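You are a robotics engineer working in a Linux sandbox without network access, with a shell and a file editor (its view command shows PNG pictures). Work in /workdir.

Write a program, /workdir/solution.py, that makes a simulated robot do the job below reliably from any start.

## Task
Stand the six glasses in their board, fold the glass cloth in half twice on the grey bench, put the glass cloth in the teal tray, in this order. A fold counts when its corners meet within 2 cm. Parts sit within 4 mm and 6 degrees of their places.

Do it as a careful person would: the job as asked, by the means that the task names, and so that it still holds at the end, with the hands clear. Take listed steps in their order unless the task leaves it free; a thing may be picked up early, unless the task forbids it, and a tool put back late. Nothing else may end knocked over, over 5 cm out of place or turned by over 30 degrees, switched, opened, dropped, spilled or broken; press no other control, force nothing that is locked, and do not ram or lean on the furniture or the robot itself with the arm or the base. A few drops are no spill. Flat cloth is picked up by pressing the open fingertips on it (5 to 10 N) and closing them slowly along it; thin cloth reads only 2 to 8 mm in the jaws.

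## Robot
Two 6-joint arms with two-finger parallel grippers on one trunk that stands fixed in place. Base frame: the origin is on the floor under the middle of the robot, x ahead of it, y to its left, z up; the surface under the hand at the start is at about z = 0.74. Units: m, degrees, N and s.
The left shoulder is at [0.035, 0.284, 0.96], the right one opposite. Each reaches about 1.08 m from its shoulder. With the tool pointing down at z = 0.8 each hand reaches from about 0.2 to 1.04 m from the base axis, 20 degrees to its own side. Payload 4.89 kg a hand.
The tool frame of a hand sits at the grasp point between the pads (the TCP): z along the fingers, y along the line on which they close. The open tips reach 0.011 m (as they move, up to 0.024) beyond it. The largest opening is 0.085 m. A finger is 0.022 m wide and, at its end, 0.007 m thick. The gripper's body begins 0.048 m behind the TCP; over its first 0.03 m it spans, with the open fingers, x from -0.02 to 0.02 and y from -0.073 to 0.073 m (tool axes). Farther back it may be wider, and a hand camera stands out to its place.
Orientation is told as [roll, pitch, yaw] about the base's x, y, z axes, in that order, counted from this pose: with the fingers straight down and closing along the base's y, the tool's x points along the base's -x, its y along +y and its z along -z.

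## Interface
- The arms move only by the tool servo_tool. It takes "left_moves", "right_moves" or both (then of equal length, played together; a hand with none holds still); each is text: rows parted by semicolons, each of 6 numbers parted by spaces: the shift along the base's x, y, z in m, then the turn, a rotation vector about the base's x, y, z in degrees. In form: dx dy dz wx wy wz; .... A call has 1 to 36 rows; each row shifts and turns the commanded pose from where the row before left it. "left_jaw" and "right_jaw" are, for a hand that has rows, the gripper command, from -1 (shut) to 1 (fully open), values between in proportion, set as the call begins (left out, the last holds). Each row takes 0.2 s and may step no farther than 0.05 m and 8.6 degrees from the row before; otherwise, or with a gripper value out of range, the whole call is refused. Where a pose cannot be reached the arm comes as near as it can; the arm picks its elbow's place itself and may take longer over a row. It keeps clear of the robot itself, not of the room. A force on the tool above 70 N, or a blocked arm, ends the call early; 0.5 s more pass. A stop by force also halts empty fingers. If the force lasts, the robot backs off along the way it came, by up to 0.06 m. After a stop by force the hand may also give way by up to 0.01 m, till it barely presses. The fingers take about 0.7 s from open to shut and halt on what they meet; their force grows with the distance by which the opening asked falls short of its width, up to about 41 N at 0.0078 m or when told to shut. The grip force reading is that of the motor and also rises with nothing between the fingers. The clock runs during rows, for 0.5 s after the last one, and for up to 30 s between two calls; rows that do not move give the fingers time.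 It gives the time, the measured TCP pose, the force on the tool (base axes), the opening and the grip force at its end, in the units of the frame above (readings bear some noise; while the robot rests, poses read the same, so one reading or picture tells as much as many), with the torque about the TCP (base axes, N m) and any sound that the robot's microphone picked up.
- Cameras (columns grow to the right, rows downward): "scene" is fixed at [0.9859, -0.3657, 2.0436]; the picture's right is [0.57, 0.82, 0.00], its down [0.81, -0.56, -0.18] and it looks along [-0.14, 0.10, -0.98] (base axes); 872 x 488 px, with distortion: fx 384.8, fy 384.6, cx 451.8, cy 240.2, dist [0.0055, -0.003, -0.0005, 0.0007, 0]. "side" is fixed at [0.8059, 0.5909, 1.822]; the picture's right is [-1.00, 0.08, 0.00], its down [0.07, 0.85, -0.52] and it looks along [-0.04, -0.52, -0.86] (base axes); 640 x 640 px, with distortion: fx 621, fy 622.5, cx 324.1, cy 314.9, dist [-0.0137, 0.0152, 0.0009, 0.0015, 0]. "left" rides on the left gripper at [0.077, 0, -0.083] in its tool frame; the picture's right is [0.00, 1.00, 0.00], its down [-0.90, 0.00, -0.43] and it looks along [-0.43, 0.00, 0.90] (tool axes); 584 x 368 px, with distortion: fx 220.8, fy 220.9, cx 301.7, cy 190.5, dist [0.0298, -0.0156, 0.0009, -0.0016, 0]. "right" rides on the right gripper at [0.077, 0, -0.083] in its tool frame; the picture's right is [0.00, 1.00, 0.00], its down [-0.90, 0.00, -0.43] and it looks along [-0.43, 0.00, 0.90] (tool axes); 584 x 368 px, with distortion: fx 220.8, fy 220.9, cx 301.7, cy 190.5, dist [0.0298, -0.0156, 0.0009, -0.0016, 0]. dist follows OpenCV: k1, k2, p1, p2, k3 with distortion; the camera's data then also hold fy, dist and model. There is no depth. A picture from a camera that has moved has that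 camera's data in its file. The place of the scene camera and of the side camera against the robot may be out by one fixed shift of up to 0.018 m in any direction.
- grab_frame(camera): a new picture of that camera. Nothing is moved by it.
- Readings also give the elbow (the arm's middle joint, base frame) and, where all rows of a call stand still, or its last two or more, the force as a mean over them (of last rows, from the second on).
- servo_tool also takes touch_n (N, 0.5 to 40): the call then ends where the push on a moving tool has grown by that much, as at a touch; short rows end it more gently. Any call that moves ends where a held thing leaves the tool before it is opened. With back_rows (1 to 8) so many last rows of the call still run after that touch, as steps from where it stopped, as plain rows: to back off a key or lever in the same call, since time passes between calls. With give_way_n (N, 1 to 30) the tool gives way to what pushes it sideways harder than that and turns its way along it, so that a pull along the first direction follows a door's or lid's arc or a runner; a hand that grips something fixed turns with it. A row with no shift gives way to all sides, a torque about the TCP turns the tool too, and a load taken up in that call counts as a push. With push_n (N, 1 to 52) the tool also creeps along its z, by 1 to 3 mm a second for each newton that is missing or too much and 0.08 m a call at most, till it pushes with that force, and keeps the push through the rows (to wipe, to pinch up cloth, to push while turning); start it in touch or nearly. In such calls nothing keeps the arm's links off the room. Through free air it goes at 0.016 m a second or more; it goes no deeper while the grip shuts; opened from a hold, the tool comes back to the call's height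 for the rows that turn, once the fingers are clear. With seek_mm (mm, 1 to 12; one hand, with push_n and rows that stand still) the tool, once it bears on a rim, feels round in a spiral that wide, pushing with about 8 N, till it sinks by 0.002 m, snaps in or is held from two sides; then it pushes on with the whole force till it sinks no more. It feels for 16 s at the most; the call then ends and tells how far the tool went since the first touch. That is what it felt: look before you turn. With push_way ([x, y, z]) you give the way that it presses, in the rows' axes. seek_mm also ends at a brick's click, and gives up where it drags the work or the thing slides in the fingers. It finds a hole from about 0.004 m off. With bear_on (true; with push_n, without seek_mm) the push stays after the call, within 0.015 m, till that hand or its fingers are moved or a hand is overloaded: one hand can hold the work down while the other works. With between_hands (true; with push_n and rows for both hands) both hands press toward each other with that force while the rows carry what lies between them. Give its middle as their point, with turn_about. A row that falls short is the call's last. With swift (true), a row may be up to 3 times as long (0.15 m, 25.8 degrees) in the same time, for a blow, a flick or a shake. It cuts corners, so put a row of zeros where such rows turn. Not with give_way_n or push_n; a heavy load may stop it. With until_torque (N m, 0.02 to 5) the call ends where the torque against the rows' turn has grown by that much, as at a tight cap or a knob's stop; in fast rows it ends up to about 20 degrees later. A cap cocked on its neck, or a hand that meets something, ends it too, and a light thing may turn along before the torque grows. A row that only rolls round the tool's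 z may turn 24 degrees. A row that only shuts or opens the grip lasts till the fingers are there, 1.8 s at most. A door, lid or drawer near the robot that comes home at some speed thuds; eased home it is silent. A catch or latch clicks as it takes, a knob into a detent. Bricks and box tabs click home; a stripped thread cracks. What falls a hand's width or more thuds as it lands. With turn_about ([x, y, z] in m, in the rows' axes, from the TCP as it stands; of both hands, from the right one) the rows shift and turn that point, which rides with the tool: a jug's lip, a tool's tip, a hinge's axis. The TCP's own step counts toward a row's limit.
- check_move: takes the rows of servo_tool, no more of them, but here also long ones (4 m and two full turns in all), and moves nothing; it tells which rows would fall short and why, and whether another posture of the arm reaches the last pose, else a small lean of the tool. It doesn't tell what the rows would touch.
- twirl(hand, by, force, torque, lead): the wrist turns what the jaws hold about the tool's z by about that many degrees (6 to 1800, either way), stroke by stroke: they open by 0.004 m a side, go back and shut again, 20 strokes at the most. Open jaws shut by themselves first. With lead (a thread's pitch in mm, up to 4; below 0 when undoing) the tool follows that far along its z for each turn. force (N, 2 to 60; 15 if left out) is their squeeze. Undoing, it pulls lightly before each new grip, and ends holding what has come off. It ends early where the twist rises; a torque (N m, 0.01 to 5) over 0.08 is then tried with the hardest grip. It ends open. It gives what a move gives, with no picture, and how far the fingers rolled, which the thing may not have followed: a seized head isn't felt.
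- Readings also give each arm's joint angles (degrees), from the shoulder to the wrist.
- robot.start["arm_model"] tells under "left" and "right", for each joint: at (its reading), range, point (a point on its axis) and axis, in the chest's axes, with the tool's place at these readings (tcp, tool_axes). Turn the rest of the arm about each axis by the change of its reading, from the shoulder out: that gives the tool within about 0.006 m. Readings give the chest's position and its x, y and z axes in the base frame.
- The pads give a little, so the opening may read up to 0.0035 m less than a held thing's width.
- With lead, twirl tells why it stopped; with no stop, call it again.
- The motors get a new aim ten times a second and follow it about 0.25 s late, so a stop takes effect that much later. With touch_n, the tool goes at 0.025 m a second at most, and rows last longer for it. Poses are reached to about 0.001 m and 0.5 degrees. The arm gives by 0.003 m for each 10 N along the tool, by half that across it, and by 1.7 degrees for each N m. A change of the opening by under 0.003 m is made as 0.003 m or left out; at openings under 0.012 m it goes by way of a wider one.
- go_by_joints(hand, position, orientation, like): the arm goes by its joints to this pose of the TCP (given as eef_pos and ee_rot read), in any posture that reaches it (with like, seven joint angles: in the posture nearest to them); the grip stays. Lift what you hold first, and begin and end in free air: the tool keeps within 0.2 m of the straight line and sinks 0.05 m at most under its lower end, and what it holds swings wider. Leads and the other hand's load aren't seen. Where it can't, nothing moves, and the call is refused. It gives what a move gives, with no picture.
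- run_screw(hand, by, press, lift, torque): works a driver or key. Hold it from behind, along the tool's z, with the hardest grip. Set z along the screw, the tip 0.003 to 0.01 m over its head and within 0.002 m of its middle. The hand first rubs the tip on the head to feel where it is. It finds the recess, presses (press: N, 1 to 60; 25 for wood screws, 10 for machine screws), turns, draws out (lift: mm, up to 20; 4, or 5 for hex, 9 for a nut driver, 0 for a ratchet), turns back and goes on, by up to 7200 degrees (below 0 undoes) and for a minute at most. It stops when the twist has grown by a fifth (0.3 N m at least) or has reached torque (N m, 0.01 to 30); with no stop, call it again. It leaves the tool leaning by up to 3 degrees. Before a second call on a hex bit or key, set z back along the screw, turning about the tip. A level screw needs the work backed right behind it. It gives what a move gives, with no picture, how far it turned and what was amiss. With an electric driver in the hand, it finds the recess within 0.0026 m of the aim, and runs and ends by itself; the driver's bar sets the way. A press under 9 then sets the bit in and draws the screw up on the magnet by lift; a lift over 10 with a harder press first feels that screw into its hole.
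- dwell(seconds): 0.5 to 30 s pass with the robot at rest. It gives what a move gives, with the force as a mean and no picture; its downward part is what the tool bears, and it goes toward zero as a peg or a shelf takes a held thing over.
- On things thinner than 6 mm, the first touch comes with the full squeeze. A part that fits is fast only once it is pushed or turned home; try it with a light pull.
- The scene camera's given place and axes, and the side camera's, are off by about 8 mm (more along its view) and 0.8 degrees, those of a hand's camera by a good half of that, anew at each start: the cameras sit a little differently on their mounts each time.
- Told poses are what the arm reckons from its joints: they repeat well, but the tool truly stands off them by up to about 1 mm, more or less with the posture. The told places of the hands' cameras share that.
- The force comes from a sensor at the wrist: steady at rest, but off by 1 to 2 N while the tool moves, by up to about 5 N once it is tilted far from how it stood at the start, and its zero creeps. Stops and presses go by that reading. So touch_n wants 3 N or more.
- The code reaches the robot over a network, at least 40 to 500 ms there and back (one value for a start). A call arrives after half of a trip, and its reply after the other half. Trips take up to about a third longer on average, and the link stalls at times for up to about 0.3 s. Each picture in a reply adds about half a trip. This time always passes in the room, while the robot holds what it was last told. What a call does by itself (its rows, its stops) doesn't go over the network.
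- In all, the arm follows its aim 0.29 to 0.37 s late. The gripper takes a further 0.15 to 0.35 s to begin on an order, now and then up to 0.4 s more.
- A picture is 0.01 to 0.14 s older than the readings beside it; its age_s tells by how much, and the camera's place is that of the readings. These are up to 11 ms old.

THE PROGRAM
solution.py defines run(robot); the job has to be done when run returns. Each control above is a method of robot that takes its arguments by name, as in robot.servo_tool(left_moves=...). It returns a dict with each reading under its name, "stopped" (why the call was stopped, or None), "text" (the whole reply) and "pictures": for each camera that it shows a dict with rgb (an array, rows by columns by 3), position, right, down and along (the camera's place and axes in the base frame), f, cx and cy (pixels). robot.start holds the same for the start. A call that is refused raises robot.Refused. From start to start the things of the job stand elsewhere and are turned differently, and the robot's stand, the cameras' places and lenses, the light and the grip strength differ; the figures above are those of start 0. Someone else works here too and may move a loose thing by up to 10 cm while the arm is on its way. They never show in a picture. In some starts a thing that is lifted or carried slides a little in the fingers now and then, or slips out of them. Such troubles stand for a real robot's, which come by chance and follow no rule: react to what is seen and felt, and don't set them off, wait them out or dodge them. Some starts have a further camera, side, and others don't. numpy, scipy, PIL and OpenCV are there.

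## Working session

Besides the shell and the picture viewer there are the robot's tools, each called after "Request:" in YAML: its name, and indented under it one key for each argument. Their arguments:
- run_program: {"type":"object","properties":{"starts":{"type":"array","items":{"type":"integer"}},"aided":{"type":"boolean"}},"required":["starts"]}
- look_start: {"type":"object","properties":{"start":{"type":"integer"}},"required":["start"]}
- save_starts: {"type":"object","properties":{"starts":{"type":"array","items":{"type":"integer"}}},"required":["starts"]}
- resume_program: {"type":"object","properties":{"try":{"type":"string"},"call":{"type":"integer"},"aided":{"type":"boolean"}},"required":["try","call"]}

Start 0 reads:
t: 0.0
left_eef_pos: [0.5242, 0.1996, 1.0127]
left_ee_rot: [0.0, 0.0, 0.1]
left_contact_force: [0.0, 0.0, 0.0]
left_wrist_torque: [0.0, 0.0, 0.0]
left_grip_width: 0.0853
left_grasp_force: 0.1
left_joint angles: [10.3, 3.5, 0.0, 105.7, 109.3, 90.0, 10.4]
left_elbow: [0.084, 0.4081, 1.384]
right_eef_pos: [0.5767, -0.3207, 1.0552]
right_ee_rot: [0.0, 0.0, 0.0]
right_contact_force: [0.0, 0.0, 0.0]
right_wrist_torque: [0.0, 0.0, 0.0]
right_grip_width: 0.0853
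right_grasp_force: 0.0
right_joint angles: [-3.9, 3.5, 0.0, 99.3, 102.8, 90.0, -3.9]
right_elbow: [0.0869, -0.4151, 1.3839]
chest position: [0.0001, 0.0002, 0.96]
chest axes: [[1.0, 0.0004, 0.0], [-0.0004, 1.0, 0.0], [0.0, 0.0, 1.0]]
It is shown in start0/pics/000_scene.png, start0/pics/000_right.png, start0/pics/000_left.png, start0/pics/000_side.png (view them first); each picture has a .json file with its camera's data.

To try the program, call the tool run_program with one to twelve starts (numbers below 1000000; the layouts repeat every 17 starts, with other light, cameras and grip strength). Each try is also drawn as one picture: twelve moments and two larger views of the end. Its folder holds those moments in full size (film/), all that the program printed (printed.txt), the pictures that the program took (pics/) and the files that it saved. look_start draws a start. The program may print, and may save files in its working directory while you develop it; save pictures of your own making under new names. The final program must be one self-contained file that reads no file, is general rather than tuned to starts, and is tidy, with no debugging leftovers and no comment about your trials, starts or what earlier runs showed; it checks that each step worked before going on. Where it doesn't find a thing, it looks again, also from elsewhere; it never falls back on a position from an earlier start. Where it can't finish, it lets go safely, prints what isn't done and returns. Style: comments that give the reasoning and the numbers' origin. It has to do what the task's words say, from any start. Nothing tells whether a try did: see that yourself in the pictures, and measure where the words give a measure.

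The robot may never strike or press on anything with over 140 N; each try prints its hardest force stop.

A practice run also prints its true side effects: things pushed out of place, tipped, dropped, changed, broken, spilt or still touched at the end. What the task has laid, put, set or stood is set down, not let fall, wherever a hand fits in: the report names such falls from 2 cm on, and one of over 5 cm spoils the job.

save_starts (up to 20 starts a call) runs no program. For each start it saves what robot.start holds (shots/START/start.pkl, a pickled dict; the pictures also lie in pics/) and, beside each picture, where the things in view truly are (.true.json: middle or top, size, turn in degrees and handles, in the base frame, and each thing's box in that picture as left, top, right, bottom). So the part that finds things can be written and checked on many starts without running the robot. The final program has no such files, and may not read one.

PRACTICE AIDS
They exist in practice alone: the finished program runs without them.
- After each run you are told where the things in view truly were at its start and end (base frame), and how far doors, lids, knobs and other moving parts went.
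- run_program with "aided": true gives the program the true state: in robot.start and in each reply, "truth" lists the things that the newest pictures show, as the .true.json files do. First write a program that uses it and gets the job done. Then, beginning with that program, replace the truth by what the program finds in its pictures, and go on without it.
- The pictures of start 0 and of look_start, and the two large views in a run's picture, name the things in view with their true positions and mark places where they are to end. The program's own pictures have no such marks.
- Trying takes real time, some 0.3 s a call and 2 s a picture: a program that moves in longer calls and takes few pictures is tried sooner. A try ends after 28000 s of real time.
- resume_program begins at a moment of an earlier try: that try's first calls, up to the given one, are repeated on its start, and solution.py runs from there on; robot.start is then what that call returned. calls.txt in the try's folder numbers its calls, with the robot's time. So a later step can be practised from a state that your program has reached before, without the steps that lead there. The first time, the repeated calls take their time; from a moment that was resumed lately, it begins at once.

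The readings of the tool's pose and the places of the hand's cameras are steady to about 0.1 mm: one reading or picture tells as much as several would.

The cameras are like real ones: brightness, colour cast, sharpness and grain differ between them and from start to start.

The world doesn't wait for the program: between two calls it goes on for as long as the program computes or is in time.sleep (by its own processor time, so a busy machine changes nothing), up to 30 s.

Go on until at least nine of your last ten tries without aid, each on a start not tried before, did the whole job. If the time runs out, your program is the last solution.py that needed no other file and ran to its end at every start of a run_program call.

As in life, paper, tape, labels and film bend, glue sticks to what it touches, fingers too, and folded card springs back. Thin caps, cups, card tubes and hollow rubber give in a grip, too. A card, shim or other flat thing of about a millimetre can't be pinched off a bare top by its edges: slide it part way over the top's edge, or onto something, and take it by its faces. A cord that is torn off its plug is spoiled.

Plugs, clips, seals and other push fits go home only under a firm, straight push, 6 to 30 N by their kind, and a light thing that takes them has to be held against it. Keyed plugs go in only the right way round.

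```bash
cd /workdir; ls -laR . | head -50; cat start0/pics/*.json; nproc; free -g; python3 -V; pip list 2>/dev/null
```

```text
.:
total 16
drwxr-xr-x  4 agent agent 4096 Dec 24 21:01 .
drwxr-xr-x 22 root  root  4096 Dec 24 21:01 ..
drwxr-xr-x  2 agent agent 4096 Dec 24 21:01 pics
drwxr-xr-x  3 agent agent 4096 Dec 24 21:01 start0

./pics:
total 8
drwxr-xr-x 2 agent agent 4096 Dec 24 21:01 .
drwxr-xr-x 4 agent agent 4096 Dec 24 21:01 ..

./start0:
total 12
drwxr-xr-x 3 agent agent 4096 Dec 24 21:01 .
drwxr-xr-x 4 agent agent 4096 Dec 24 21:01 ..
drwxr-xr-x 2 agent agent 4096 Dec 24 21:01 pics

./start0/pics:
total 1448
drwxr-xr-x 2 agent agent   4096 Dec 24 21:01 .
drwxr-xr-x 3 agent agent   4096 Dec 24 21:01 ..
-rw-r--r-- 1 agent agent    275 Jan  1  1970 000_left.json
-rw-r--r-- 1 agent agent 251524 Jan  1  1970 000_left.png
-rw-r--r-- 1 agent agent    277 Jan  1  1970 000_right.json
-rw-r--r-- 1 agent agent 242187 Jan  1  1970 000_right.png
-rw-r--r-- 1 agent agent    275 Jan  1  1970 000_scene.json
-rw-r--r-- 1 agent agent 520074 Jan  1  1970 000_scene.png
-rw-r--r-- 1 agent agent    275 Jan  1  1970 000_side.json
-rw-r--r-- 1 agent agent 435325 Jan  1  1970 000_side.png
{"position": [0.4468, 0.1995, 1.0958], "right": [-0.0023, 1.0, -0.0008], "down": [0.9023, 0.0023, 0.4312], "along": [0.4312, 0.0002, -0.9023], "f": 220.8, "cx": 301.7, "cy": 190.5, "fy": 220.9, "dist": [0.0298, -0.0156, 0.0009, -0.0016, 0], "model": "radial", "age_s": 0.104}{"position": [0.4985, -0.3214, 1.1389], "right": [-0.0007, 1.0, -0.0005], "down": [0.9025, 0.0009, 0.4307], "along": [0.4307, -0.0002, -0.9025], "f": 220.8, "cx": 301.7, "cy": 190.5, "fy": 220.9, "dist": [0.0298, -0.0156, 0.0009, -0.0016, 0], "model": "radial", "age_s": 0.109}{"position": [0.9859, -0.3657, 2.0436], "right": [0.5668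, 0.8239, 0.0], "down": [0.8111, -0.558, -0.1756], "along": [-0.1446, 0.0995, -0.9845], "f": 384.8, "cx": 451.8, "cy": 240.2, "fy": 384.6, "dist": [0.0055, -0.003, -0.0005, 0.0007, 0], "model": "radial", "age_s": 0.104}{"position": [0.8059, 0.5909, 1.822], "right": [-0.9965, 0.0835, 0.0], "down": [0.0714, 0.8523, -0.5182], "along": [-0.0432, -0.5164, -0.8553], "f": 621.0, "cx": 324.1, "cy": 314.9, "fy": 622.5, "dist": [-0.0137, 0.0152, 0.0009, 0.0015, 0], "model": "radial", "age_s": 0.119}2
               total        used        free      shared  buff/cache   available
Mem:               3           0           3           0           0           3
Swap:              0           0           0
Python 3.13.15
```

View /workdir/start0/pics/000_scene.png

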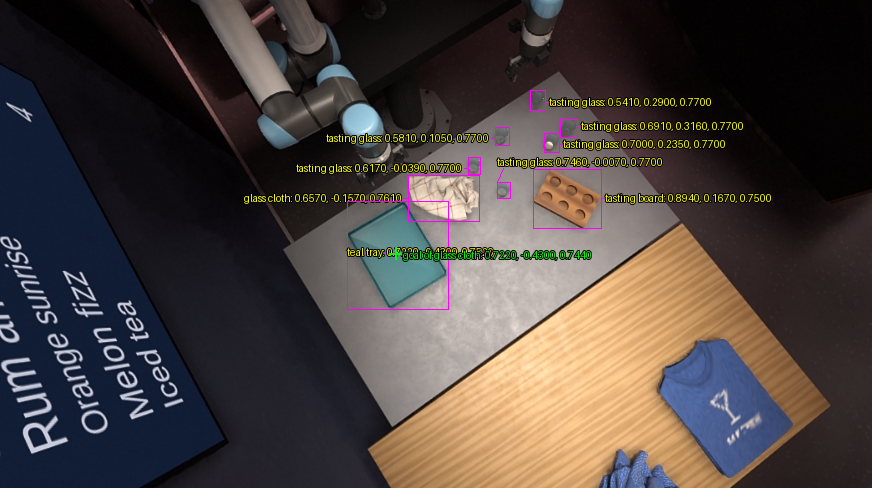

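View /workdir/start0/pics/000_side.png

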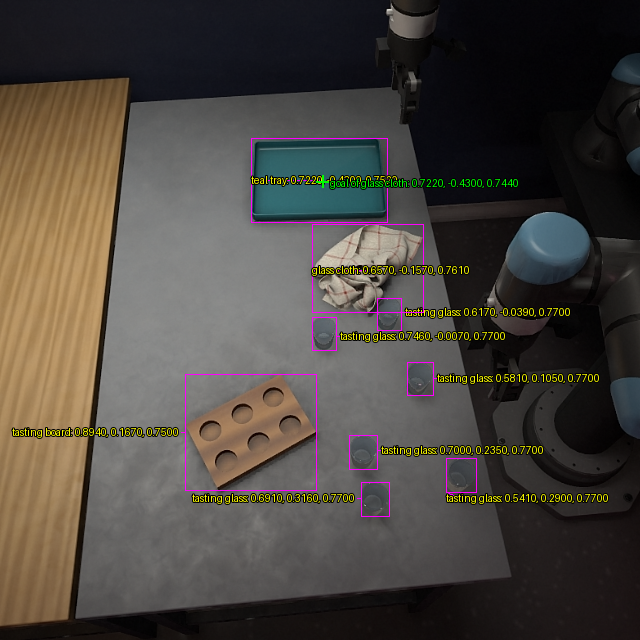

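View /workdir/start0/pics/000_left.png

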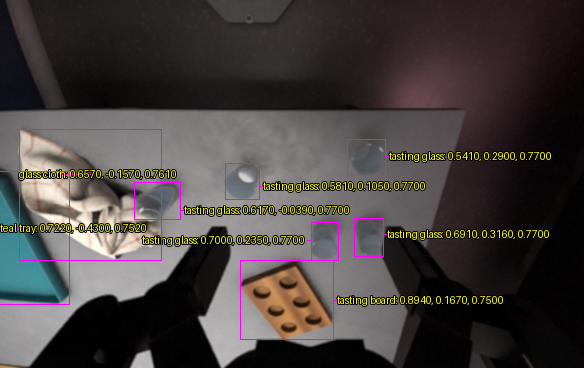

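View /workdir/start0/pics/000_right.png

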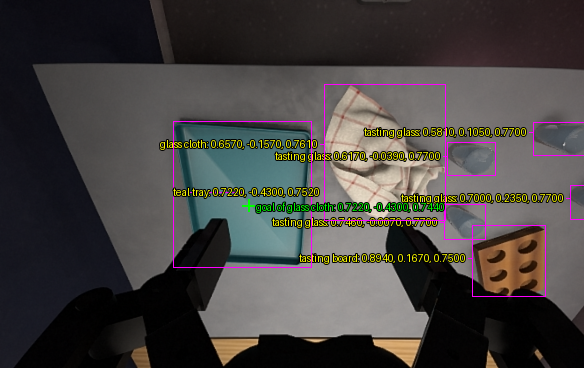

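Request:
save_starts:
  starts: [0,1,2,3,4,5,6,7,8,9,10,11,12,13,14,15,16]

```text
shots/0: start.pkl, pics/000_scene.true.json, pics/000_right.true.json, pics/000_left.true.json, pics/000_side.true.json
shots/1: start.pkl, pics/000_scene.true.json, pics/000_right.true.json, pics/000_left.true.json, pics/000_side.true.json
shots/2: start.pkl, pics/000_scene.true.json, pics/000_right.true.json, pics/000_left.true.json, pics/000_side.true.json
shots/3: start.pkl, pics/000_scene.true.json, pics/000_right.true.json, pics/000_left.true.json, pics/000_side.true.json
shots/4: start.pkl, pics/000_scene.true.json, pics/000_right.true.json, pics/000_left.true.json, pics/000_side.true.json
shots/5: start.pkl, pics/000_scene.true.json, pics/000_right.true.json, pics/000_left.true.json, pics/000_side.true.json
shots/6: start.pkl, pics/000_scene.true.json, pics/000_right.true.json, pics/000_left.true.json, pics/000_side.true.json
shots/7: start.pkl, pics/000_scene.true.json, pics/000_right.true.json, pics/000_left.true.json, pics/000_side.true.json
shots/8: start.pkl, pics/000_scene.true.json, pics/000_right.true.json, pics/000_left.true.json, pics/000_side.true.json
shots/9: start.pkl, pics/000_scene.true.json, pics/000_right.true.json, pics/000_left.true.json, pics/000_side.true.json
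shots/10: start.pkl, pics/000_scene.true.json, pics/000_right.true.json, pics/000_left.true.json, pics/000_side.true.json
shots/11: start.pkl, pics/000_scene.true.json, pics/000_right.true.json, pics/000_left.true.json, pics/000_side.true.json
shots/12: start.pkl, pics/000_scene.true.json, pics/000_right.true.json, pics/000_left.true.json, pics/000_side.true.json
shots/13: start.pkl, pics/000_scene.true.json, pics/000_right.true.json, pics/000_left.true.json, pics/000_side.true.json
shots/14: start.pkl, pics/000_scene.true.json, pics/000_right.true.json, pics/000_left.true.json, pics/000_side.true.json
shots/15: start.pkl, pics/000_scene.true.json, pics/000_right.true.json, pics/000_left.true.json, pics/000_side.true.json
shots/16: start.pkl, pics/000_scene.true.json, pics/000_right.true.json, pics/000_left.true.json, pics/000_side.true.json
```

```bash
cd /workdir; ls shots/0 shots/0/pics; cat shots/0/pics/000_scene.true.json; echo; python3 -c "
import pickle
d=pickle.load(open('shots/0/start.pkl','rb'))
for k,v in d.items():
    if k=='pictures':
        for c,p in v.items(): print(c,{a:(b.shape if hasattr(b,'shape') and b.ndim>1 else b) for a,b in p.items()})
    else: print(k,repr(v))
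import numpy,scipy,cv2,PIL
print(numpy.__version__,scipy.__version__,cv2.__version__,PIL.__version__)
"; python3 -c "import matplotlib" ; python3 -c "import mujoco"; which gcc g++ cc
```

```text
shots/0:
pics
start.pkl

shots/0/pics:
000_left.json
000_left.png
000_left.true.json
000_right.json
000_right.png
000_right.true.json
000_scene.json
000_scene.png
000_scene.true.json
000_side.json
000_side.png
000_side.true.json
{"time_s": 0.0, "things": [{"name": "tasting board", "centre": [0.894, 0.167, 0.75], "size": [0.196, 0.132, 0.02], "yaw": -154.0, "tilt": 0, "foot_top_z": [0.74, 0.76], "box": [533, 169, 601, 228]}, {"name": "tasting glass", "centre": [0.617, -0.039, 0.77], "size": [0.046, 0.045, 0.06], "yaw": -131.0, "tilt": 0, "foot_top_z": [0.74, 0.8], "box": [468, 157, 480, 174]}, {"name": "tasting glass", "centre": [0.7, 0.235, 0.77], "size": [0.046, 0.045, 0.06], "yaw": 172.0, "tilt": 0, "foot_top_z": [0.74, 0.8], "box": [544, 133, 559, 152]}, {"name": "tasting glass", "centre": [0.541, 0.29, 0.77], "size": [0.046, 0.045, 0.06], "yaw": -137.0, "tilt": 0, "foot_top_z": [0.74, 0.8], "box": [530, 90, 545, 110]}, {"name": "tasting glass", "centre": [0.581, 0.105, 0.77], "size": [0.046, 0.045, 0.06], "yaw": -35.0, "tilt": 0, "foot_top_z": [0.74, 0.8], "box": [495, 127, 509, 145]}, {"name": "tasting glass", "centre": [0.691, 0.316, 0.77], "size": [0.046, 0.045, 0.06], "yaw": -8.0, "tilt": 0, "foot_top_z": [0.74, 0.8], "box": [560, 119, 577, 137]}, {"name": "tasting glass", "centre": [0.746, -0.007, 0.77], "size": [0.046, 0.045, 0.06], "yaw": -59.0, "tilt": 0, "foot_top_z": [0.74, 0.8], "box": [497, 182, 510, 198]}, {"name": "glass cloth", "centre": [0.657, -0.157, 0.761], "corners": [[0.507, -0.246, 0.744], [0.601, -0.283, 0.751], [0.756, -0.163, 0.756], [0.655, -0.058,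 0.755]], "top_z": 0.8, "own_corners": [[0.655, -0.058, 0.755], [0.741, -0.105, 0.742], [0.697, -0.145, 0.794], [0.507, -0.246, 0.744]], "lies_open": 0.26, "box": [408, 175, 479, 221]}, {"name": "grey bench", "top": [0.83, -0.15, 0.74], "size": [1.18, 0.68], "yaw": -90.0}, {"name": "linen tray", "top": [0.722, -0.43, 0.744], "size": [0.224, 0.294], "yaw": -93.0}, {"name": "teal tray", "centre": [0.722, -0.43, 0.752], "size": [0.23, 0.3, 0.025], "yaw": -93.0, "tilt": 0, "foot_top_z": [0.74, 0.765], "box": [347, 201, 448, 309]}]}
stopped None
text 't: 0.0\nleft_eef_pos: [0.5242, 0.1996, 1.0127]\nleft_ee_rot: [0.0, 0.0, 0.1]\nleft_contact_force: [0.0, 0.0, 0.0]\nleft_wrist_torque: [0.0, 0.0, 0.0]\nleft_grip_width: 0.0853\nleft_grasp_force: 0.1\nleft_joint angles: [10.3, 3.5, 0.0, 105.7, 109.3, 90.0, 10.4]\nleft_elbow: [0.084, 0.4081, 1.384]\nright_eef_pos: [0.5767, -0.3207, 1.0552]\nright_ee_rot: [0.0, 0.0, 0.0]\nright_contact_force: [0.0, 0.0, 0.0]\nright_wrist_torque: [0.0, 0.0, 0.0]\nright_grip_width: 0.0853\nright_grasp_force: 0.0\nright_joint angles: [-3.9, 3.5, 0.0, 99.3, 102.8, 90.0, -3.9]\nright_elbow: [0.0869, -0.4151, 1.3839]\nchest position: [0.0001, 0.0002, 0.96]\nchest axes: [[1.0, 0.0004, 0.0], [-0.0004, 1.0, 0.0], [0.0, 0.0, 1.0]]'
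t 0.0
left_eef_pos [0.5242, 0.1996, 1.0127]
left_ee_rot [0.0, 0.0, 0.1]
left_contact_force [0.0, 0.0, 0.0]
left_wrist_torque [0.0, 0.0, 0.0]
left_grip_width 0.0853
left_grasp_force 0.1
left_joint angles [10.3, 3.5, 0.0, 105.7, 109.3, 90.0, 10.4]
left_elbow [0.084, 0.4081, 1.384]
right_eef_pos [0.5767, -0.3207, 1.0552]
right_ee_rot [0.0, 0.0, 0.0]
right_contact_force [0.0, 0.0, 0.0]
right_wrist_torque [0.0, 0.0, 0.0]
right_grip_width 0.0853
right_grasp_force 0.0
right_joint angles [-3.9, 3.5, 0.0, 99.3, 102.8, 90.0, -3.9]
right_elbow [0.0869, -0.4151, 1.3839]
chest position [0.0001, 0.0002, 0.96]
chest axes [[1.0, 0.0004, 0.0], [-0.0004, 1.0, 0.0], [0.0, 0.0, 1.0]]
scene {'position': array([ 0.9859, -0.3657,  2.0436]), 'right': array([0.5668, 0.8239, 0.    ]), 'down': array([ 0.8111, -0.558 , -0.1756]), 'along': array([-0.1446,  0.0995, -0.9845]), 'f': 384.8, 'cx': 451.8, 'cy': 240.2, 'fy': 384.6, 'dist': array([ 0.0055, -0.003 , -0.0005,  0.0007,  0.    ]), 'model': 'radial', 'age_s': 0.104, 'rgb': (488, 872, 3)}
right {'position': array([ 0.4985, -0.3214,  1.1389]), 'right': array([-7.e-04,  1.e+00, -5.e-04]), 'down': array([9.025e-01, 9.000e-04, 4.307e-01]), 'along': array([ 4.307e-01, -2.000e-04, -9.025e-01]), 'f': 220.8, 'cx': 301.7, 'cy': 190.5, 'fy': 220.9, 'dist': array([ 0.0298, -0.0156,  0.0009, -0.0016,  0.    ]), 'model': 'radial', 'age_s': 0.109, 'rgb': (368, 584, 3)}
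left {'position': array([0.4468, 0.1995, 1.0958]), 'right': array([-2.3e-03,  1.0e+00, -8.0e-04]), 'down': array([0.9023, 0.0023, 0.4312]), 'along': array([ 4.312e-01,  2.000e-04, -9.023e-01]), 'f': 220.8, 'cx': 301.7, 'cy': 190.5, 'fy': 220.9, 'dist': array([ 0.0298, -0.0156,  0.0009, -0.0016,  0.    ]), 'model': 'radial', 'age_s': 0.104, 'rgb': (368, 584, 3)}
side {'position': array([0.8059, 0.5909, 1.822 ]), 'right': array([-0.9965,  0.0835,  0.    ]), 'down': array([ 0.0714,  0.8523, -0.5182]), 'along': array([-0.0432, -0.5164, -0.8553]), 'f': 621.0, 'cx': 324.1, 'cy': 314.9, 'fy': 622.5, 'dist': array([-0.0137,  0.0152,  0.0009,  0.0015,  0.    ]), 'model': 'radial', 'age_s': 0.119, 'rgb': (640, 640, 3)}
arm_model {'left': {'at': [10.3, 3.53, 0.0, 105.75, 109.29, 89.99, 10.36], 'range': [[-170.0, 170.0], [-95.0, 112.0], [0.0, 0.0], [2.0, 164.0], [-66.0, 273.0], [-170.0, 170.0], [-175.0, 175.0]], 'point': [[0.06, 0.42, 0.0], [0.0353, 0.2842, 0.0], [0.0353, 0.2842, 0.0], [0.0845, 0.4084, 0.4242], [0.4486, 0.3423, 0.2948], [0.4259, 0.2173, 0.2948], [0.5243, 0.1994, 0.1948]], 'axis': [[0.0, 0.0, -1.0], [0.1788, 0.9839, 0.0], [0.0, 0.0, 0.0], [0.1788, 0.9839, 0.0], [-0.1788, -0.9839, 0.0], [0.9839, -0.1788, 0.0001], [0.0, 0.0002, 1.0]], 'slides': [False, False, False, False, False, False, False], 'tcp': [0.5243, 0.1994, 0.0527], 'tool_axes': [[-1.0, -0.001, 0.0], [-0.001, 1.0, -0.0002], [0.0, -0.0002, -1.0]]}, 'right': {'at': [-3.9, 3.55, 0.0, 99.25, 102.8, 89.99, -3.86], 'range': [[-170.0, 170.0], [-95.0, 112.0], [0.0, 0.0], [2.0, 164.0], [-66.0, 273.0], [-170.0, 170.0], [-175.0, 175.0]], 'point': [[0.06, -0.42, 0.0], [0.0694, -0.2823, 0.0], [0.0694, -0.2823, 0.0], [0.0867, -0.4148, 0.4242], [0.4681, -0.4408, 0.3373], [0.4767, -0.3141, 0.3373], [0.5765, -0.3209, 0.2373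]], 'axis': [[0.0, 0.0, 1.0], [0.068, 0.9977, 0.0], [0.0, 0.0, 0.0], [0.068, 0.9977, 0.0], [-0.068, -0.9977, 0.0], [-0.9977, 0.068, 0.0001], [-0.0001, 0.0003, -1.0]], 'slides': [False, False, False, False, False, False, False], 'tcp': [0.5765, -0.3208, 0.0953], 'tool_axes': [[-1.0, 0.0006, 0.0001], [0.0006, 1.0, 0.0003], [-0.0001, 0.0003, -1.0]]}}
2.3.5 1.16.1 4.12.0 12.3.0Traceback (most recent call last):
  File "<string>", line 1, in <module>
    import matplotlib
ModuleNotFoundError: No module named 'matplotlib'
which: no gcc in (/usr/local/sbin:/usr/local/bin:/usr/sbin:/usr/bin:/sbin:/bin)
which: no g++ in (/usr/local/sbin:/usr/local/bin:/usr/sbin:/usr/bin:/sbin:/bin)
which: no cc in (/usr/local/sbin:/usr/local/bin:/usr/sbin:/usr/bin:/sbin:/bin)
```

```bash
cd /workdir; python3 -c "import mujoco; print(mujoco.__version__)"; python3 - <<'E'
import json,pickle,numpy as np
for s in range(17):
    d=pickle.load(open(f'shots/{s}/start.pkl','rb'))
    T={}
    print('==',s,list(d['pictures']),d['left_eef_pos'],d['right_eef_pos'],d['left_ee_rot'],d['right_ee_rot'],d['chest position'], d['pictures']['scene']['position'],d['pictures']['scene']['rgb'].shape,d['pictures']['left']['rgb'].shape,d['pictures']['left']['f'])
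    t=json.load(open(f'shots/{s}/pics/000_scene.true.json'))
    g=[]
    for th in t['things']:
        th.pop('box',None)
        if th['name']=='tasting glass': g.append(th['centre'][:2]); gs=(th['size'],th['tilt'],th['foot_top_z'])
        else:
            th.pop('corners',None); print('  ',th)
    print('  ',g,gs)
E
```

```text
3.10.0
== 0 ['scene', 'right', 'left', 'side'] [0.5242, 0.1996, 1.0127] [0.5767, -0.3207, 1.0552] [0.0, 0.0, 0.1] [0.0, 0.0, 0.0] [0.0001, 0.0002, 0.96] [ 0.9859 -0.3657  2.0436] (488, 872, 3) (368, 584, 3) 220.8
   {'name': 'tasting board', 'centre': [0.894, 0.167, 0.75], 'size': [0.196, 0.132, 0.02], 'yaw': -154.0, 'tilt': 0, 'foot_top_z': [0.74, 0.76]}
   {'name': 'glass cloth', 'centre': [0.657, -0.157, 0.761], 'top_z': 0.8, 'own_corners': [[0.655, -0.058, 0.755], [0.741, -0.105, 0.742], [0.697, -0.145, 0.794], [0.507, -0.246, 0.744]], 'lies_open': 0.26}
   {'name': 'grey bench', 'top': [0.83, -0.15, 0.74], 'size': [1.18, 0.68], 'yaw': -90.0}
   {'name': 'linen tray', 'top': [0.722, -0.43, 0.744], 'size': [0.224, 0.294], 'yaw': -93.0}
   {'name': 'teal tray', 'centre': [0.722, -0.43, 0.752], 'size': [0.23, 0.3, 0.025], 'yaw': -93.0, 'tilt': 0, 'foot_top_z': [0.74, 0.765]}
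   [[0.617, -0.039], [0.7, 0.235], [0.541, 0.29], [0.581, 0.105], [0.691, 0.316], [0.746, -0.007]] ([0.046, 0.045, 0.06], 0, [0.74, 0.8])
== 1 ['scene', 'right', 'left', 'side'] [0.6197, 0.2933, 0.9812] [0.6193, -0.365, 1.0902] [0.0, -0.1, 0.2] [-0.2, -0.1, 0.1] [0.0, 0.0001, 0.9601] [ 0.848  -0.4282  2.0448] (488, 872, 3) (368, 584, 3) 220.8
   {'name': 'tasting board', 'centre': [0.835, 0.023, 0.75], 'size': [0.196, 0.132, 0.02], 'yaw': -95.0, 'tilt': 0, 'foot_top_z': [0.74, 0.76]}
   {'name': 'glass cloth', 'centre': [0.636, -0.231, 0.761], 'top_z': 0.808, 'own_corners': [[0.627, -0.133, 0.755], [0.708, -0.168, 0.742], [0.681, -0.213, 0.808], [0.557, -0.34, 0.741]], 'lies_open': 0.24}
   {'name': 'grey bench', 'top': [0.78, -0.15, 0.74], 'size': [1.18, 0.68], 'yaw': -90.0}
   {'name': 'linen tray', 'top': [0.743, -0.47, 0.744], 'size': [0.224, 0.294], 'yaw': -89.0}
   {'name': 'teal tray', 'centre': [0.743, -0.47, 0.752], 'size': [0.23, 0.3, 0.025], 'yaw': -89.0, 'tilt': 0, 'foot_top_z': [0.74, 0.765]}
   [[0.5, 0.268], [0.587, 0.037], [0.764, 0.248], [0.544, 0.368], [0.661, 0.151], [0.784, 0.344]] ([0.046, 0.045, 0.06], 0, [0.74, 0.8])
== 2 ['scene', 'right', 'left', 'side'] [0.671, 0.3898, 1.057] [0.6434, -0.0648, 0.9802] [0.0, 0.0, 0.0] [0.0, 0.0, 0.0] [0.0, 0.0002, 0.96] [ 0.4782 -0.1841  2.0389] (488, 872, 3) (368, 584, 3) 220.8
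   {'name': 'tasting board', 'centre': [0.833, 0.342, 0.75], 'size': [0.196, 0.132, 0.02], 'yaw': 157.0, 'tilt': 0, 'foot_top_z': [0.74, 0.76]}
   {'name': 'glass cloth', 'centre': [0.621, 0.023, 0.762], 'top_z': 0.802, 'own_corners': [[0.606, 0.121, 0.758], [0.689, 0.069, 0.742], [0.659, 0.037, 0.802], [0.529, -0.084, 0.741]], 'lies_open': 0.24}
   {'name': 'grey bench', 'top': [0.78, 0.05, 0.74], 'size': [1.18, 0.68], 'yaw': -90.0}
   {'name': 'linen tray', 'top': [0.714, -0.316, 0.744], 'size': [0.224, 0.294], 'yaw': -113.0}
   {'name': 'teal tray', 'centre': [0.714, -0.316, 0.752], 'size': [0.23, 0.3, 0.025], 'yaw': -113.0, 'tilt': 0, 'foot_top_z': [0.74, 0.765]}
   [[0.593, 0.562], [0.509, 0.332], [0.515, 0.234], [0.587, 0.458], [0.5, 0.462], [0.715, 0.194]] ([0.046, 0.045, 0.06], 0, [0.74, 0.8])
== 3 ['scene', 'right', 'left', 'side'] [0.5061, 0.242, 1.0579] [0.6485, -0.1365, 0.9979] [0.1, -0.2, 0.1] [0.0, 0.0, 0.1] [0.0001, -0.0, 0.9599] [0.9638 0.0245 2.0736] (488, 872, 3) (368, 584, 3) 220.8
   {'name': 'tasting board', 'centre': [0.916, 0.388, 0.75], 'size': [0.196, 0.132, 0.02], 'yaw': 165.0, 'tilt': 0, 'foot_top_z': [0.74, 0.76]}
   {'name': 'glass cloth', 'centre': [0.832, -0.084, 0.76], 'top_z': 0.805, 'own_corners': [[0.799, 0.018, 0.756], [0.896, -0.015, 0.742], [0.862, -0.078, 0.783], [0.759, -0.196, 0.742]], 'lies_open': 0.27}
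   {'name': 'grey bench', 'top': [0.88, -0.05, 0.74], 'size': [1.18, 0.68], 'yaw': -90.0}
   {'name': 'linen tray', 'top': [0.853, -0.368, 0.744], 'size': [0.224, 0.294], 'yaw': -69.0}
   {'name': 'teal tray', 'centre': [0.853, -0.368, 0.752], 'size': [0.23, 0.3, 0.025], 'yaw': -69.0, 'tilt': 0, 'foot_top_z': [0.74, 0.765]}
   [[0.629, 0.261], [0.908, 0.243], [0.833, 0.11], [0.706, 0.118], [0.708, 0.327], [0.69, 0.443]] ([0.046, 0.045, 0.06], 0, [0.74, 0.8])
== 4 ['scene', 'right', 'left', 'side'] [0.7035, 0.375, 1.0344] [0.5302, -0.1819, 1.0692] [0.0, 0.0, 0.0] [0.0, 0.0, 0.0] [0.0, -0.0, 0.9597] [ 0.8821 -0.2059  2.0745] (488, 872, 3) (368, 584, 3) 220.8
   {'name': 'tasting board', 'centre': [0.838, 0.305, 0.75], 'size': [0.196, 0.132, 0.02], 'yaw': -98.0, 'tilt': 0, 'foot_top_z': [0.74, 0.76]}
   {'name': 'glass cloth', 'centre': [0.743, -0.121, 0.761], 'top_z': 0.8, 'own_corners': [[0.756, -0.017, 0.757], [0.821, -0.086, 0.742], [0.796, -0.139, 0.777], [0.582, -0.183, 0.742]], 'lies_open': 0.27}
   {'name': 'grey bench', 'top': [0.88, -0.05, 0.74], 'size': [1.18, 0.68], 'yaw': -90.0}
   {'name': 'linen tray', 'top': [0.81, -0.441, 0.744], 'size': [0.224, 0.294], 'yaw': -73.0}
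   [[0.586, 0.304], [0.591, 0.197], [0.646, 0.047], [0.681, 0.407], [0.683, 0.308], [0.69, 0.129]] ([0.046, 0.045, 0.06], 0, [0.74, 0.8])
== 5 ['scene', 'right', 'left', 'side'] [0.6224, 0.3754, 1.0025] [0.6182, -0.2131, 1.0559] [0.0, 0.0, 0.0] [0.0, 0.0, 0.0] [0.0, 0.0001, 0.9598] [1.1761 0.0072 2.0042] (488, 872, 3) (368, 584, 3) 220.8
   {'name': 'tasting board', 'centre': [0.835, 0.333, 0.75], 'size': [0.196, 0.132, 0.02], 'yaw': -116.0, 'tilt': 0, 'foot_top_z': [0.74, 0.76]}
   {'name': 'glass cloth', 'centre': [0.748, -0.069, 0.761], 'top_z': 0.798, 'own_corners': [[0.79, 0.032, 0.752], [0.822, -0.057, 0.742], [0.776, -0.072, 0.796], [0.632, -0.12, 0.741]], 'lies_open': 0.24}
   {'name': 'grey bench', 'top': [0.83, -0.1, 0.74], 'size': [1.18, 0.68], 'yaw': -90.0}
   {'name': 'linen tray', 'top': [0.813, -0.443, 0.744], 'size': [0.224, 0.294], 'yaw': -93.0}
   {'name': 'teal tray', 'centre': [0.813, -0.443, 0.752], 'size': [0.23, 0.3, 0.025], 'yaw': -93.0, 'tilt': 0, 'foot_top_z': [0.74, 0.765]}
   [[0.576, 0.397], [0.811, 0.048], [0.544, 0.223], [0.559, 0.308], [0.663, 0.265], [0.637, 0.118]] ([0.046, 0.045, 0.06], 0, [0.74, 0.8])
== 6 ['scene', 'right', 'left', 'side'] [0.6779, 0.3615, 1.0834] [0.646, -0.2811, 1.0725] [-0.1, 0.0, -0.1] [0.0, 0.0, 0.0] [0.0001, 0.0, 0.9601] [ 0.8032 -0.185   2.0801] (488, 872, 3) (368, 584, 3) 220.8
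   {'name': 'tasting board', 'centre': [0.811, 0.241, 0.75], 'size': [0.196, 0.132, 0.02], 'yaw': 75.0, 'tilt': 0, 'foot_top_z': [0.74, 0.76]}
   {'name': 'glass cloth', 'centre': [0.655, -0.153, 0.76], 'top_z': 0.805, 'own_corners': [[0.635, -0.05, 0.754], [0.726, -0.095, 0.742], [0.684, -0.134, 0.787], [0.541, -0.268, 0.749]], 'lies_open': 0.26}
   {'name': 'grey bench', 'top': [0.78, -0.1, 0.74], 'size': [1.18, 0.68], 'yaw': -90.0}
   {'name': 'linen tray', 'top': [0.651, -0.414, 0.744], 'size': [0.224, 0.294], 'yaw': -103.0}
   {'name': 'teal tray', 'centre': [0.651, -0.414, 0.752], 'size': [0.23, 0.3, 0.025], 'yaw': -103.0, 'tilt': 0, 'foot_top_z': [0.74, 0.765]}
   [[0.653, 0.187], [0.509, 0.193], [0.494, 0.325], [0.538, 0.423], [0.619, 0.421], [0.665, 0.047]] ([0.046, 0.045, 0.06], 0, [0.74, 0.8])
== 7 ['scene', 'right', 'left', 'side'] [0.655, 0.4006, 1.0379] [0.5506, -0.1077, 1.0054] [0.0, 0.0, 0.0] [0.0, 0.0, 0.0] [0.0, -0.0, 0.96] [ 0.5793 -0.0202  2.0856] (488, 872, 3) (368, 584, 3) 220.8
   {'name': 'tasting board', 'centre': [0.876, 0.242, 0.75], 'size': [0.196, 0.132, 0.02], 'yaw': 19.0, 'tilt': 0, 'foot_top_z': [0.74, 0.76]}
   {'name': 'glass cloth', 'centre': [0.673, -0.078, 0.76], 'top_z': 0.8, 'own_corners': [[0.639, 0.025, 0.749], [0.738, -0.01, 0.742], [0.674, -0.071, 0.792], [0.599, -0.199, 0.741]], 'lies_open': 0.25}
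   {'name': 'grey bench', 'top': [0.78, 0.0, 0.74], 'size': [1.18, 0.68], 'yaw': -90.0}
   {'name': 'linen tray', 'top': [0.757, -0.401, 0.744], 'size': [0.224, 0.294], 'yaw': -101.0}
   {'name': 'teal tray', 'centre': [0.757, -0.401, 0.752], 'size': [0.23, 0.3, 0.025], 'yaw': -101.0, 'tilt': 0, 'foot_top_z': [0.74, 0.765]}
   [[0.677, 0.318], [0.755, 0.432], [0.616, 0.231], [0.513, 0.418], [0.603, 0.341], [0.559, 0.116]] ([0.046, 0.045, 0.06], 0, [0.74, 0.8])
== 8 ['scene', 'right', 'left', 'side'] [0.6094, 0.2582, 1.0744] [0.6024, -0.158, 1.0108] [0.1, 0.0, 0.0] [0.0, 0.0, 0.0] [-0.0, -0.0001, 0.9599] [ 1.0347 -0.0872  2.0726] (488, 872, 3) (368, 584, 3) 220.8
   {'name': 'tasting board', 'centre': [1.088, 0.204, 0.75], 'size': [0.196, 0.132, 0.02], 'yaw': 81.0, 'tilt': 0, 'foot_top_z': [0.74, 0.76]}
   {'name': 'glass cloth', 'centre': [0.778, -0.061, 0.76], 'top_z': 0.8, 'own_corners': [[0.795, 0.048, 0.744], [0.844, -0.031, 0.741], [0.831, -0.075, 0.784], [0.607, -0.096, 0.741]], 'lies_open': 0.26}
   {'name': 'grey bench', 'top': [0.93, -0.05, 0.74], 'size': [1.18, 0.68], 'yaw': -90.0}
   {'name': 'linen tray', 'top': [0.819, -0.345, 0.744], 'size': [0.224, 0.294], 'yaw': -91.0}
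   {'name': 'teal tray', 'centre': [0.819, -0.345, 0.752], 'size': [0.23, 0.3, 0.025], 'yaw': -91.0, 'tilt': 0, 'foot_top_z': [0.74, 0.765]}
   [[0.725, 0.057], [0.771, 0.211], [0.94, 0.311], [0.709, 0.341], [0.847, 0.316], [0.667, 0.15]] ([0.046, 0.045, 0.06], 0, [0.74, 0.8])
== 9 ['scene', 'right', 'left', 'side'] [0.5318, 0.1779, 1.0659] [0.5668, -0.2017, 1.0139] [0.0, -0.1, 0.0] [0.0, 0.0, 0.1] [-0.0001, 0.0001, 0.9599] [0.79   0.0081 2.0768] (488, 872, 3) (368, 584, 3) 220.8
   {'name': 'tasting board', 'centre': [0.954, 0.17, 0.75], 'size': [0.196, 0.132, 0.02], 'yaw': -10.0, 'tilt': 0, 'foot_top_z': [0.74, 0.76]}
   {'name': 'glass cloth', 'centre': [0.71, -0.12, 0.759], 'top_z': 0.794, 'own_corners': [[0.714, -0.016, 0.759], [0.785, -0.084, 0.742], [0.727, -0.116, 0.787], [0.61, -0.21, 0.741]], 'lies_open': 0.26}
   {'name': 'grey bench', 'top': [0.83, -0.15, 0.74], 'size': [1.18, 0.68], 'yaw': -90.0}
   {'name': 'linen tray', 'top': [0.798, -0.503, 0.744], 'size': [0.224, 0.294], 'yaw': -67.0}
   [[0.629, -0.028], [0.565, 0.27], [0.796, 0.238], [0.644, 0.319], [0.625, 0.056], [0.765, 0.095]] ([0.046, 0.045, 0.06], 0, [0.74, 0.8])
== 10 ['scene', 'right', 'left', 'side'] [0.6239, 0.2274, 1.0653] [0.5548, -0.2264, 1.0146] [0.0, 0.0, 0.0] [0.0, 0.1, -0.1] [0.0, -0.0002, 0.9601] [ 0.8449 -0.3483  2.0622] (488, 872, 3) (368, 584, 3) 220.8
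   {'name': 'tasting board', 'centre': [0.842, 0.12, 0.75], 'size': [0.196, 0.132, 0.02], 'yaw': -93.0, 'tilt': 0, 'foot_top_z': [0.74, 0.76]}
   {'name': 'glass cloth', 'centre': [0.625, -0.151, 0.76], 'top_z': 0.801, 'own_corners': [[0.619, -0.05, 0.751], [0.695, -0.106, 0.742], [0.664, -0.148, 0.794], [0.468, -0.236, 0.741]], 'lies_open': 0.26}
   {'name': 'grey bench', 'top': [0.78, -0.15, 0.74], 'size': [1.18, 0.68], 'yaw': -90.0}
   {'name': 'linen tray', 'top': [0.643, -0.548, 0.744], 'size': [0.224, 0.294], 'yaw': -81.0}
   {'name': 'teal tray', 'centre': [0.643, -0.548, 0.752], 'size': [0.23, 0.3, 0.025], 'yaw': -81.0, 'tilt': 0, 'foot_top_z': [0.74, 0.765]}
   [[0.48, 0.275], [0.577, -0.047], [0.57, 0.277], [0.693, 0.267], [0.517, 0.067], [0.667, 0.094]] ([0.046, 0.045, 0.06], 0, [0.74, 0.8])
== 11 ['scene', 'right', 'left', 'side'] [0.6947, 0.336, 1.0587] [0.5357, -0.1643, 1.0318] [0.0, 0.0, 0.0] [0.0, 0.0, -0.1] [0.0, -0.0001, 0.9601] [0.9626 0.2058 2.0571] (488, 872, 3) (368, 584, 3) 220.8
   {'name': 'tasting board', 'centre': [0.918, 0.196, 0.75], 'size': [0.196, 0.132, 0.02], 'yaw': 166.0, 'tilt': 0, 'foot_top_z': [0.74, 0.76]}
   {'name': 'glass cloth', 'centre': [0.772, -0.035, 0.761], 'top_z': 0.8, 'own_corners': [[0.76, 0.072, 0.75], [0.822, 0.009, 0.741], [0.804, -0.022, 0.783], [0.684, -0.133, 0.741]], 'lies_open': 0.24}
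   {'name': 'grey bench', 'top': [0.88, 0.0, 0.74], 'size': [1.18, 0.68], 'yaw': -90.0}
   {'name': 'linen tray', 'top': [0.749, -0.398, 0.744], 'size': [0.224, 0.294], 'yaw': -99.0}
   {'name': 'teal tray', 'centre': [0.749, -0.398, 0.752], 'size': [0.23, 0.3, 0.025], 'yaw': -99.0, 'tilt': 0, 'foot_top_z': [0.74, 0.765]}
   [[0.876, 0.495], [0.693, 0.308], [0.68, 0.193], [0.696, 0.404], [0.615, 0.529], [0.917, 0.394]] ([0.046, 0.045, 0.06], 0, [0.74, 0.8])
== 12 ['scene', 'right', 'left', 'side'] [0.5506, 0.2762, 1.0589] [0.637, -0.2669, 1.0725] [0.1, 0.0, 0.0] [0.0, 0.0, 0.0] [-0.0001, -0.0002, 0.9601] [1.059  0.0293 2.0169] (488, 872, 3) (368, 584, 3) 220.8
   {'name': 'tasting board', 'centre': [0.809, 0.263, 0.75], 'size': [0.196, 0.132, 0.02], 'yaw': -27.0, 'tilt': 0, 'foot_top_z': [0.74, 0.76]}
   {'name': 'glass cloth', 'centre': [0.647, -0.143, 0.761], 'top_z': 0.801, 'own_corners': [[0.637, -0.041, 0.75], [0.723, -0.073, 0.742], [0.672, -0.156, 0.782], [0.527, -0.256, 0.744]], 'lies_open': 0.27}
   {'name': 'grey bench', 'top': [0.78, -0.15, 0.74], 'size': [1.18, 0.68], 'yaw': -90.0}
   {'name': 'linen tray', 'top': [0.743, -0.516, 0.744], 'size': [0.224, 0.294], 'yaw': -69.0}
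   {'name': 'teal tray', 'centre': [0.743, -0.516, 0.752], 'size': [0.23, 0.3, 0.025], 'yaw': -69.0, 'tilt': 0, 'foot_top_z': [0.74, 0.765]}
   [[0.522, 0.305], [0.651, 0.163], [0.59, -0.035], [0.559, 0.206], [0.699, -0.005], [0.606, 0.283]] ([0.046, 0.045, 0.06], 0, [0.74, 0.8])
== 13 ['scene', 'right', 'left', 'side'] [0.5261, 0.2956, 1.0475] [0.5783, -0.195, 1.0457] [0.1, -0.1, -0.1] [0.0, 0.0, 0.0] [-0.0001, -0.0, 0.96] [ 0.9866 -0.2073  2.0325] (488, 872, 3) (368, 584, 3) 220.8
   {'name': 'tasting board', 'centre': [0.737, 0.31, 0.75], 'size': [0.196, 0.132, 0.02], 'yaw': -180.0, 'tilt': 0, 'foot_top_z': [0.74, 0.76]}
   {'name': 'glass cloth', 'centre': [0.656, 0.014, 0.76], 'top_z': 0.799, 'own_corners': [[0.661, 0.115, 0.752], [0.726, 0.056, 0.742], [0.669, 0.001, 0.787], [0.541, -0.053, 0.743]], 'lies_open': 0.26}
   {'name': 'grey bench', 'top': [0.78, 0.0, 0.74], 'size': [1.18, 0.68], 'yaw': -90.0}
   {'name': 'linen tray', 'top': [0.773, -0.403, 0.744], 'size': [0.224, 0.294], 'yaw': -102.0}
   {'name': 'teal tray', 'centre': [0.773, -0.403, 0.752], 'size': [0.23, 0.3, 0.025], 'yaw': -102.0, 'tilt': 0, 'foot_top_z': [0.74, 0.765]}
   [[0.53, 0.127], [0.524, 0.303], [0.538, 0.222], [0.586, 0.404], [0.487, 0.446], [0.633, 0.189]] ([0.046, 0.045, 0.06], 0, [0.74, 0.8])
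== 14 ['scene', 'right', 'left', 'side'] [0.5901, 0.3365, 1.0131] [0.5435, -0.1381, 1.0173] [0.0, 0.2, -0.1] [0.0, 0.0, 0.0] [0.0001, -0.0, 0.9599] [ 0.3818 -0.2898  2.0039] (488, 872, 3) (368, 584, 3) 220.8
   {'name': 'tasting board', 'centre': [0.876, 0.12, 0.75], 'size': [0.196, 0.132, 0.02], 'yaw': -65.0, 'tilt': 0, 'foot_top_z': [0.74, 0.76]}
   {'name': 'glass cloth', 'centre': [0.735, -0.101, 0.76], 'top_z': 0.797, 'own_corners': [[0.751, 0.001, 0.75], [0.813, -0.079, 0.742], [0.763, -0.105, 0.784], [0.615, -0.157, 0.741]], 'lies_open': 0.25}
   {'name': 'grey bench', 'top': [0.83, -0.05, 0.74], 'size': [1.18, 0.68], 'yaw': -90.0}
   {'name': 'linen tray', 'top': [0.805, -0.475, 0.744], 'size': [0.224, 0.294], 'yaw': -93.0}
   [[0.539, 0.299], [0.644, 0.114], [0.553, 0.135], [0.574, 0.4], [0.672, 0.49], [0.715, 0.344]] ([0.046, 0.045, 0.06], 0, [0.74, 0.8])
== 15 ['scene', 'right', 'left', 'side'] [0.5772, 0.3113, 1.0558] [0.5519, -0.0994, 1.0593] [0.0, 0.0, 0.0] [0.0, 0.0, 0.0] [-0.0, 0.0001, 0.96] [0.9774 0.1701 2.0733] (488, 872, 3) (368, 584, 3) 220.8
   {'name': 'tasting board', 'centre': [1.043, 0.325, 0.75], 'size': [0.196, 0.132, 0.02], 'yaw': -11.0, 'tilt': 0, 'foot_top_z': [0.74, 0.76]}
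   {'name': 'glass cloth', 'centre': [0.78, -0.032, 0.76], 'top_z': 0.807, 'own_corners': [[0.812, 0.062, 0.747], [0.846, -0.014, 0.741], [0.829, -0.044, 0.756], [0.61, -0.091, 0.741]], 'lies_open': 0.27}
   {'name': 'grey bench', 'top': [0.93, 0.05, 0.74], 'size': [1.18, 0.68], 'yaw': -90.0}
   {'name': 'linen tray', 'top': [0.838, -0.274, 0.744], 'size': [0.224, 0.294], 'yaw': -97.0}
   [[0.814, 0.331], [0.658, 0.196], [0.811, 0.542], [0.723, 0.519], [0.86, 0.452], [0.705, 0.29]] ([0.046, 0.045, 0.06], 0, [0.74, 0.8])
== 16 ['scene', 'right', 'left', 'side'] [0.6555, 0.1802, 1.0152] [0.5744, -0.2548, 1.0272] [0.0, 0.0, 0.0] [0.0, 0.0, -0.1] [0.0001, -0.0, 0.96] [ 0.7434 -0.3143  2.0754] (488, 872, 3) (368, 584, 3) 220.8
   {'name': 'tasting board', 'centre': [0.9, 0.047, 0.75], 'size': [0.196, 0.132, 0.02], 'yaw': 78.0, 'tilt': 0, 'foot_top_z': [0.74, 0.76]}
   {'name': 'glass cloth', 'centre': [0.686, -0.209, 0.762], 'top_z': 0.806, 'own_corners': [[0.662, -0.109, 0.753], [0.755, -0.137, 0.742], [0.72, -0.196, 0.793], [0.595, -0.318, 0.741]], 'lies_open': 0.25}
   {'name': 'grey bench', 'top': [0.88, -0.15, 0.74], 'size': [1.18, 0.68], 'yaw': -90.0}
   {'name': 'linen tray', 'top': [0.724, -0.484, 0.744], 'size': [0.224, 0.294], 'yaw': -90.0}
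   {'name': 'teal tray', 'centre': [0.724, -0.484, 0.752], 'size': [0.23, 0.3, 0.025], 'yaw': -90.0, 'tilt': 0, 'foot_top_z': [0.74, 0.765]}
   [[0.579, 0.269], [0.638, 0.183], [0.689, 0.097], [0.887, 0.327], [0.767, 0.125], [0.651, -0.058]] ([0.046, 0.045, 0.06], 0, [0.74, 0.8])
```

```bash
cd /workdir; python3 - <<'E'
import cv2,numpy as np
ims=[cv2.imread(f'shots/{s}/pics/000_scene.png') for s in range(17)]
for k in range(3):
    sub=ims[k*6:k*6+6]
    sub=[cv2.resize(i,(872,488)) if i.shape[:2]!=(488,872) else i for i in sub]
    while len(sub)<6: sub.append(np.zeros_like(sub[0]))
    cv2.imwrite(f'pics/scenes{k}.png',np.vstack([np.hstack(sub[i:i+2]) for i in (0,2,4)]))
E
```

```text
(no output)
```

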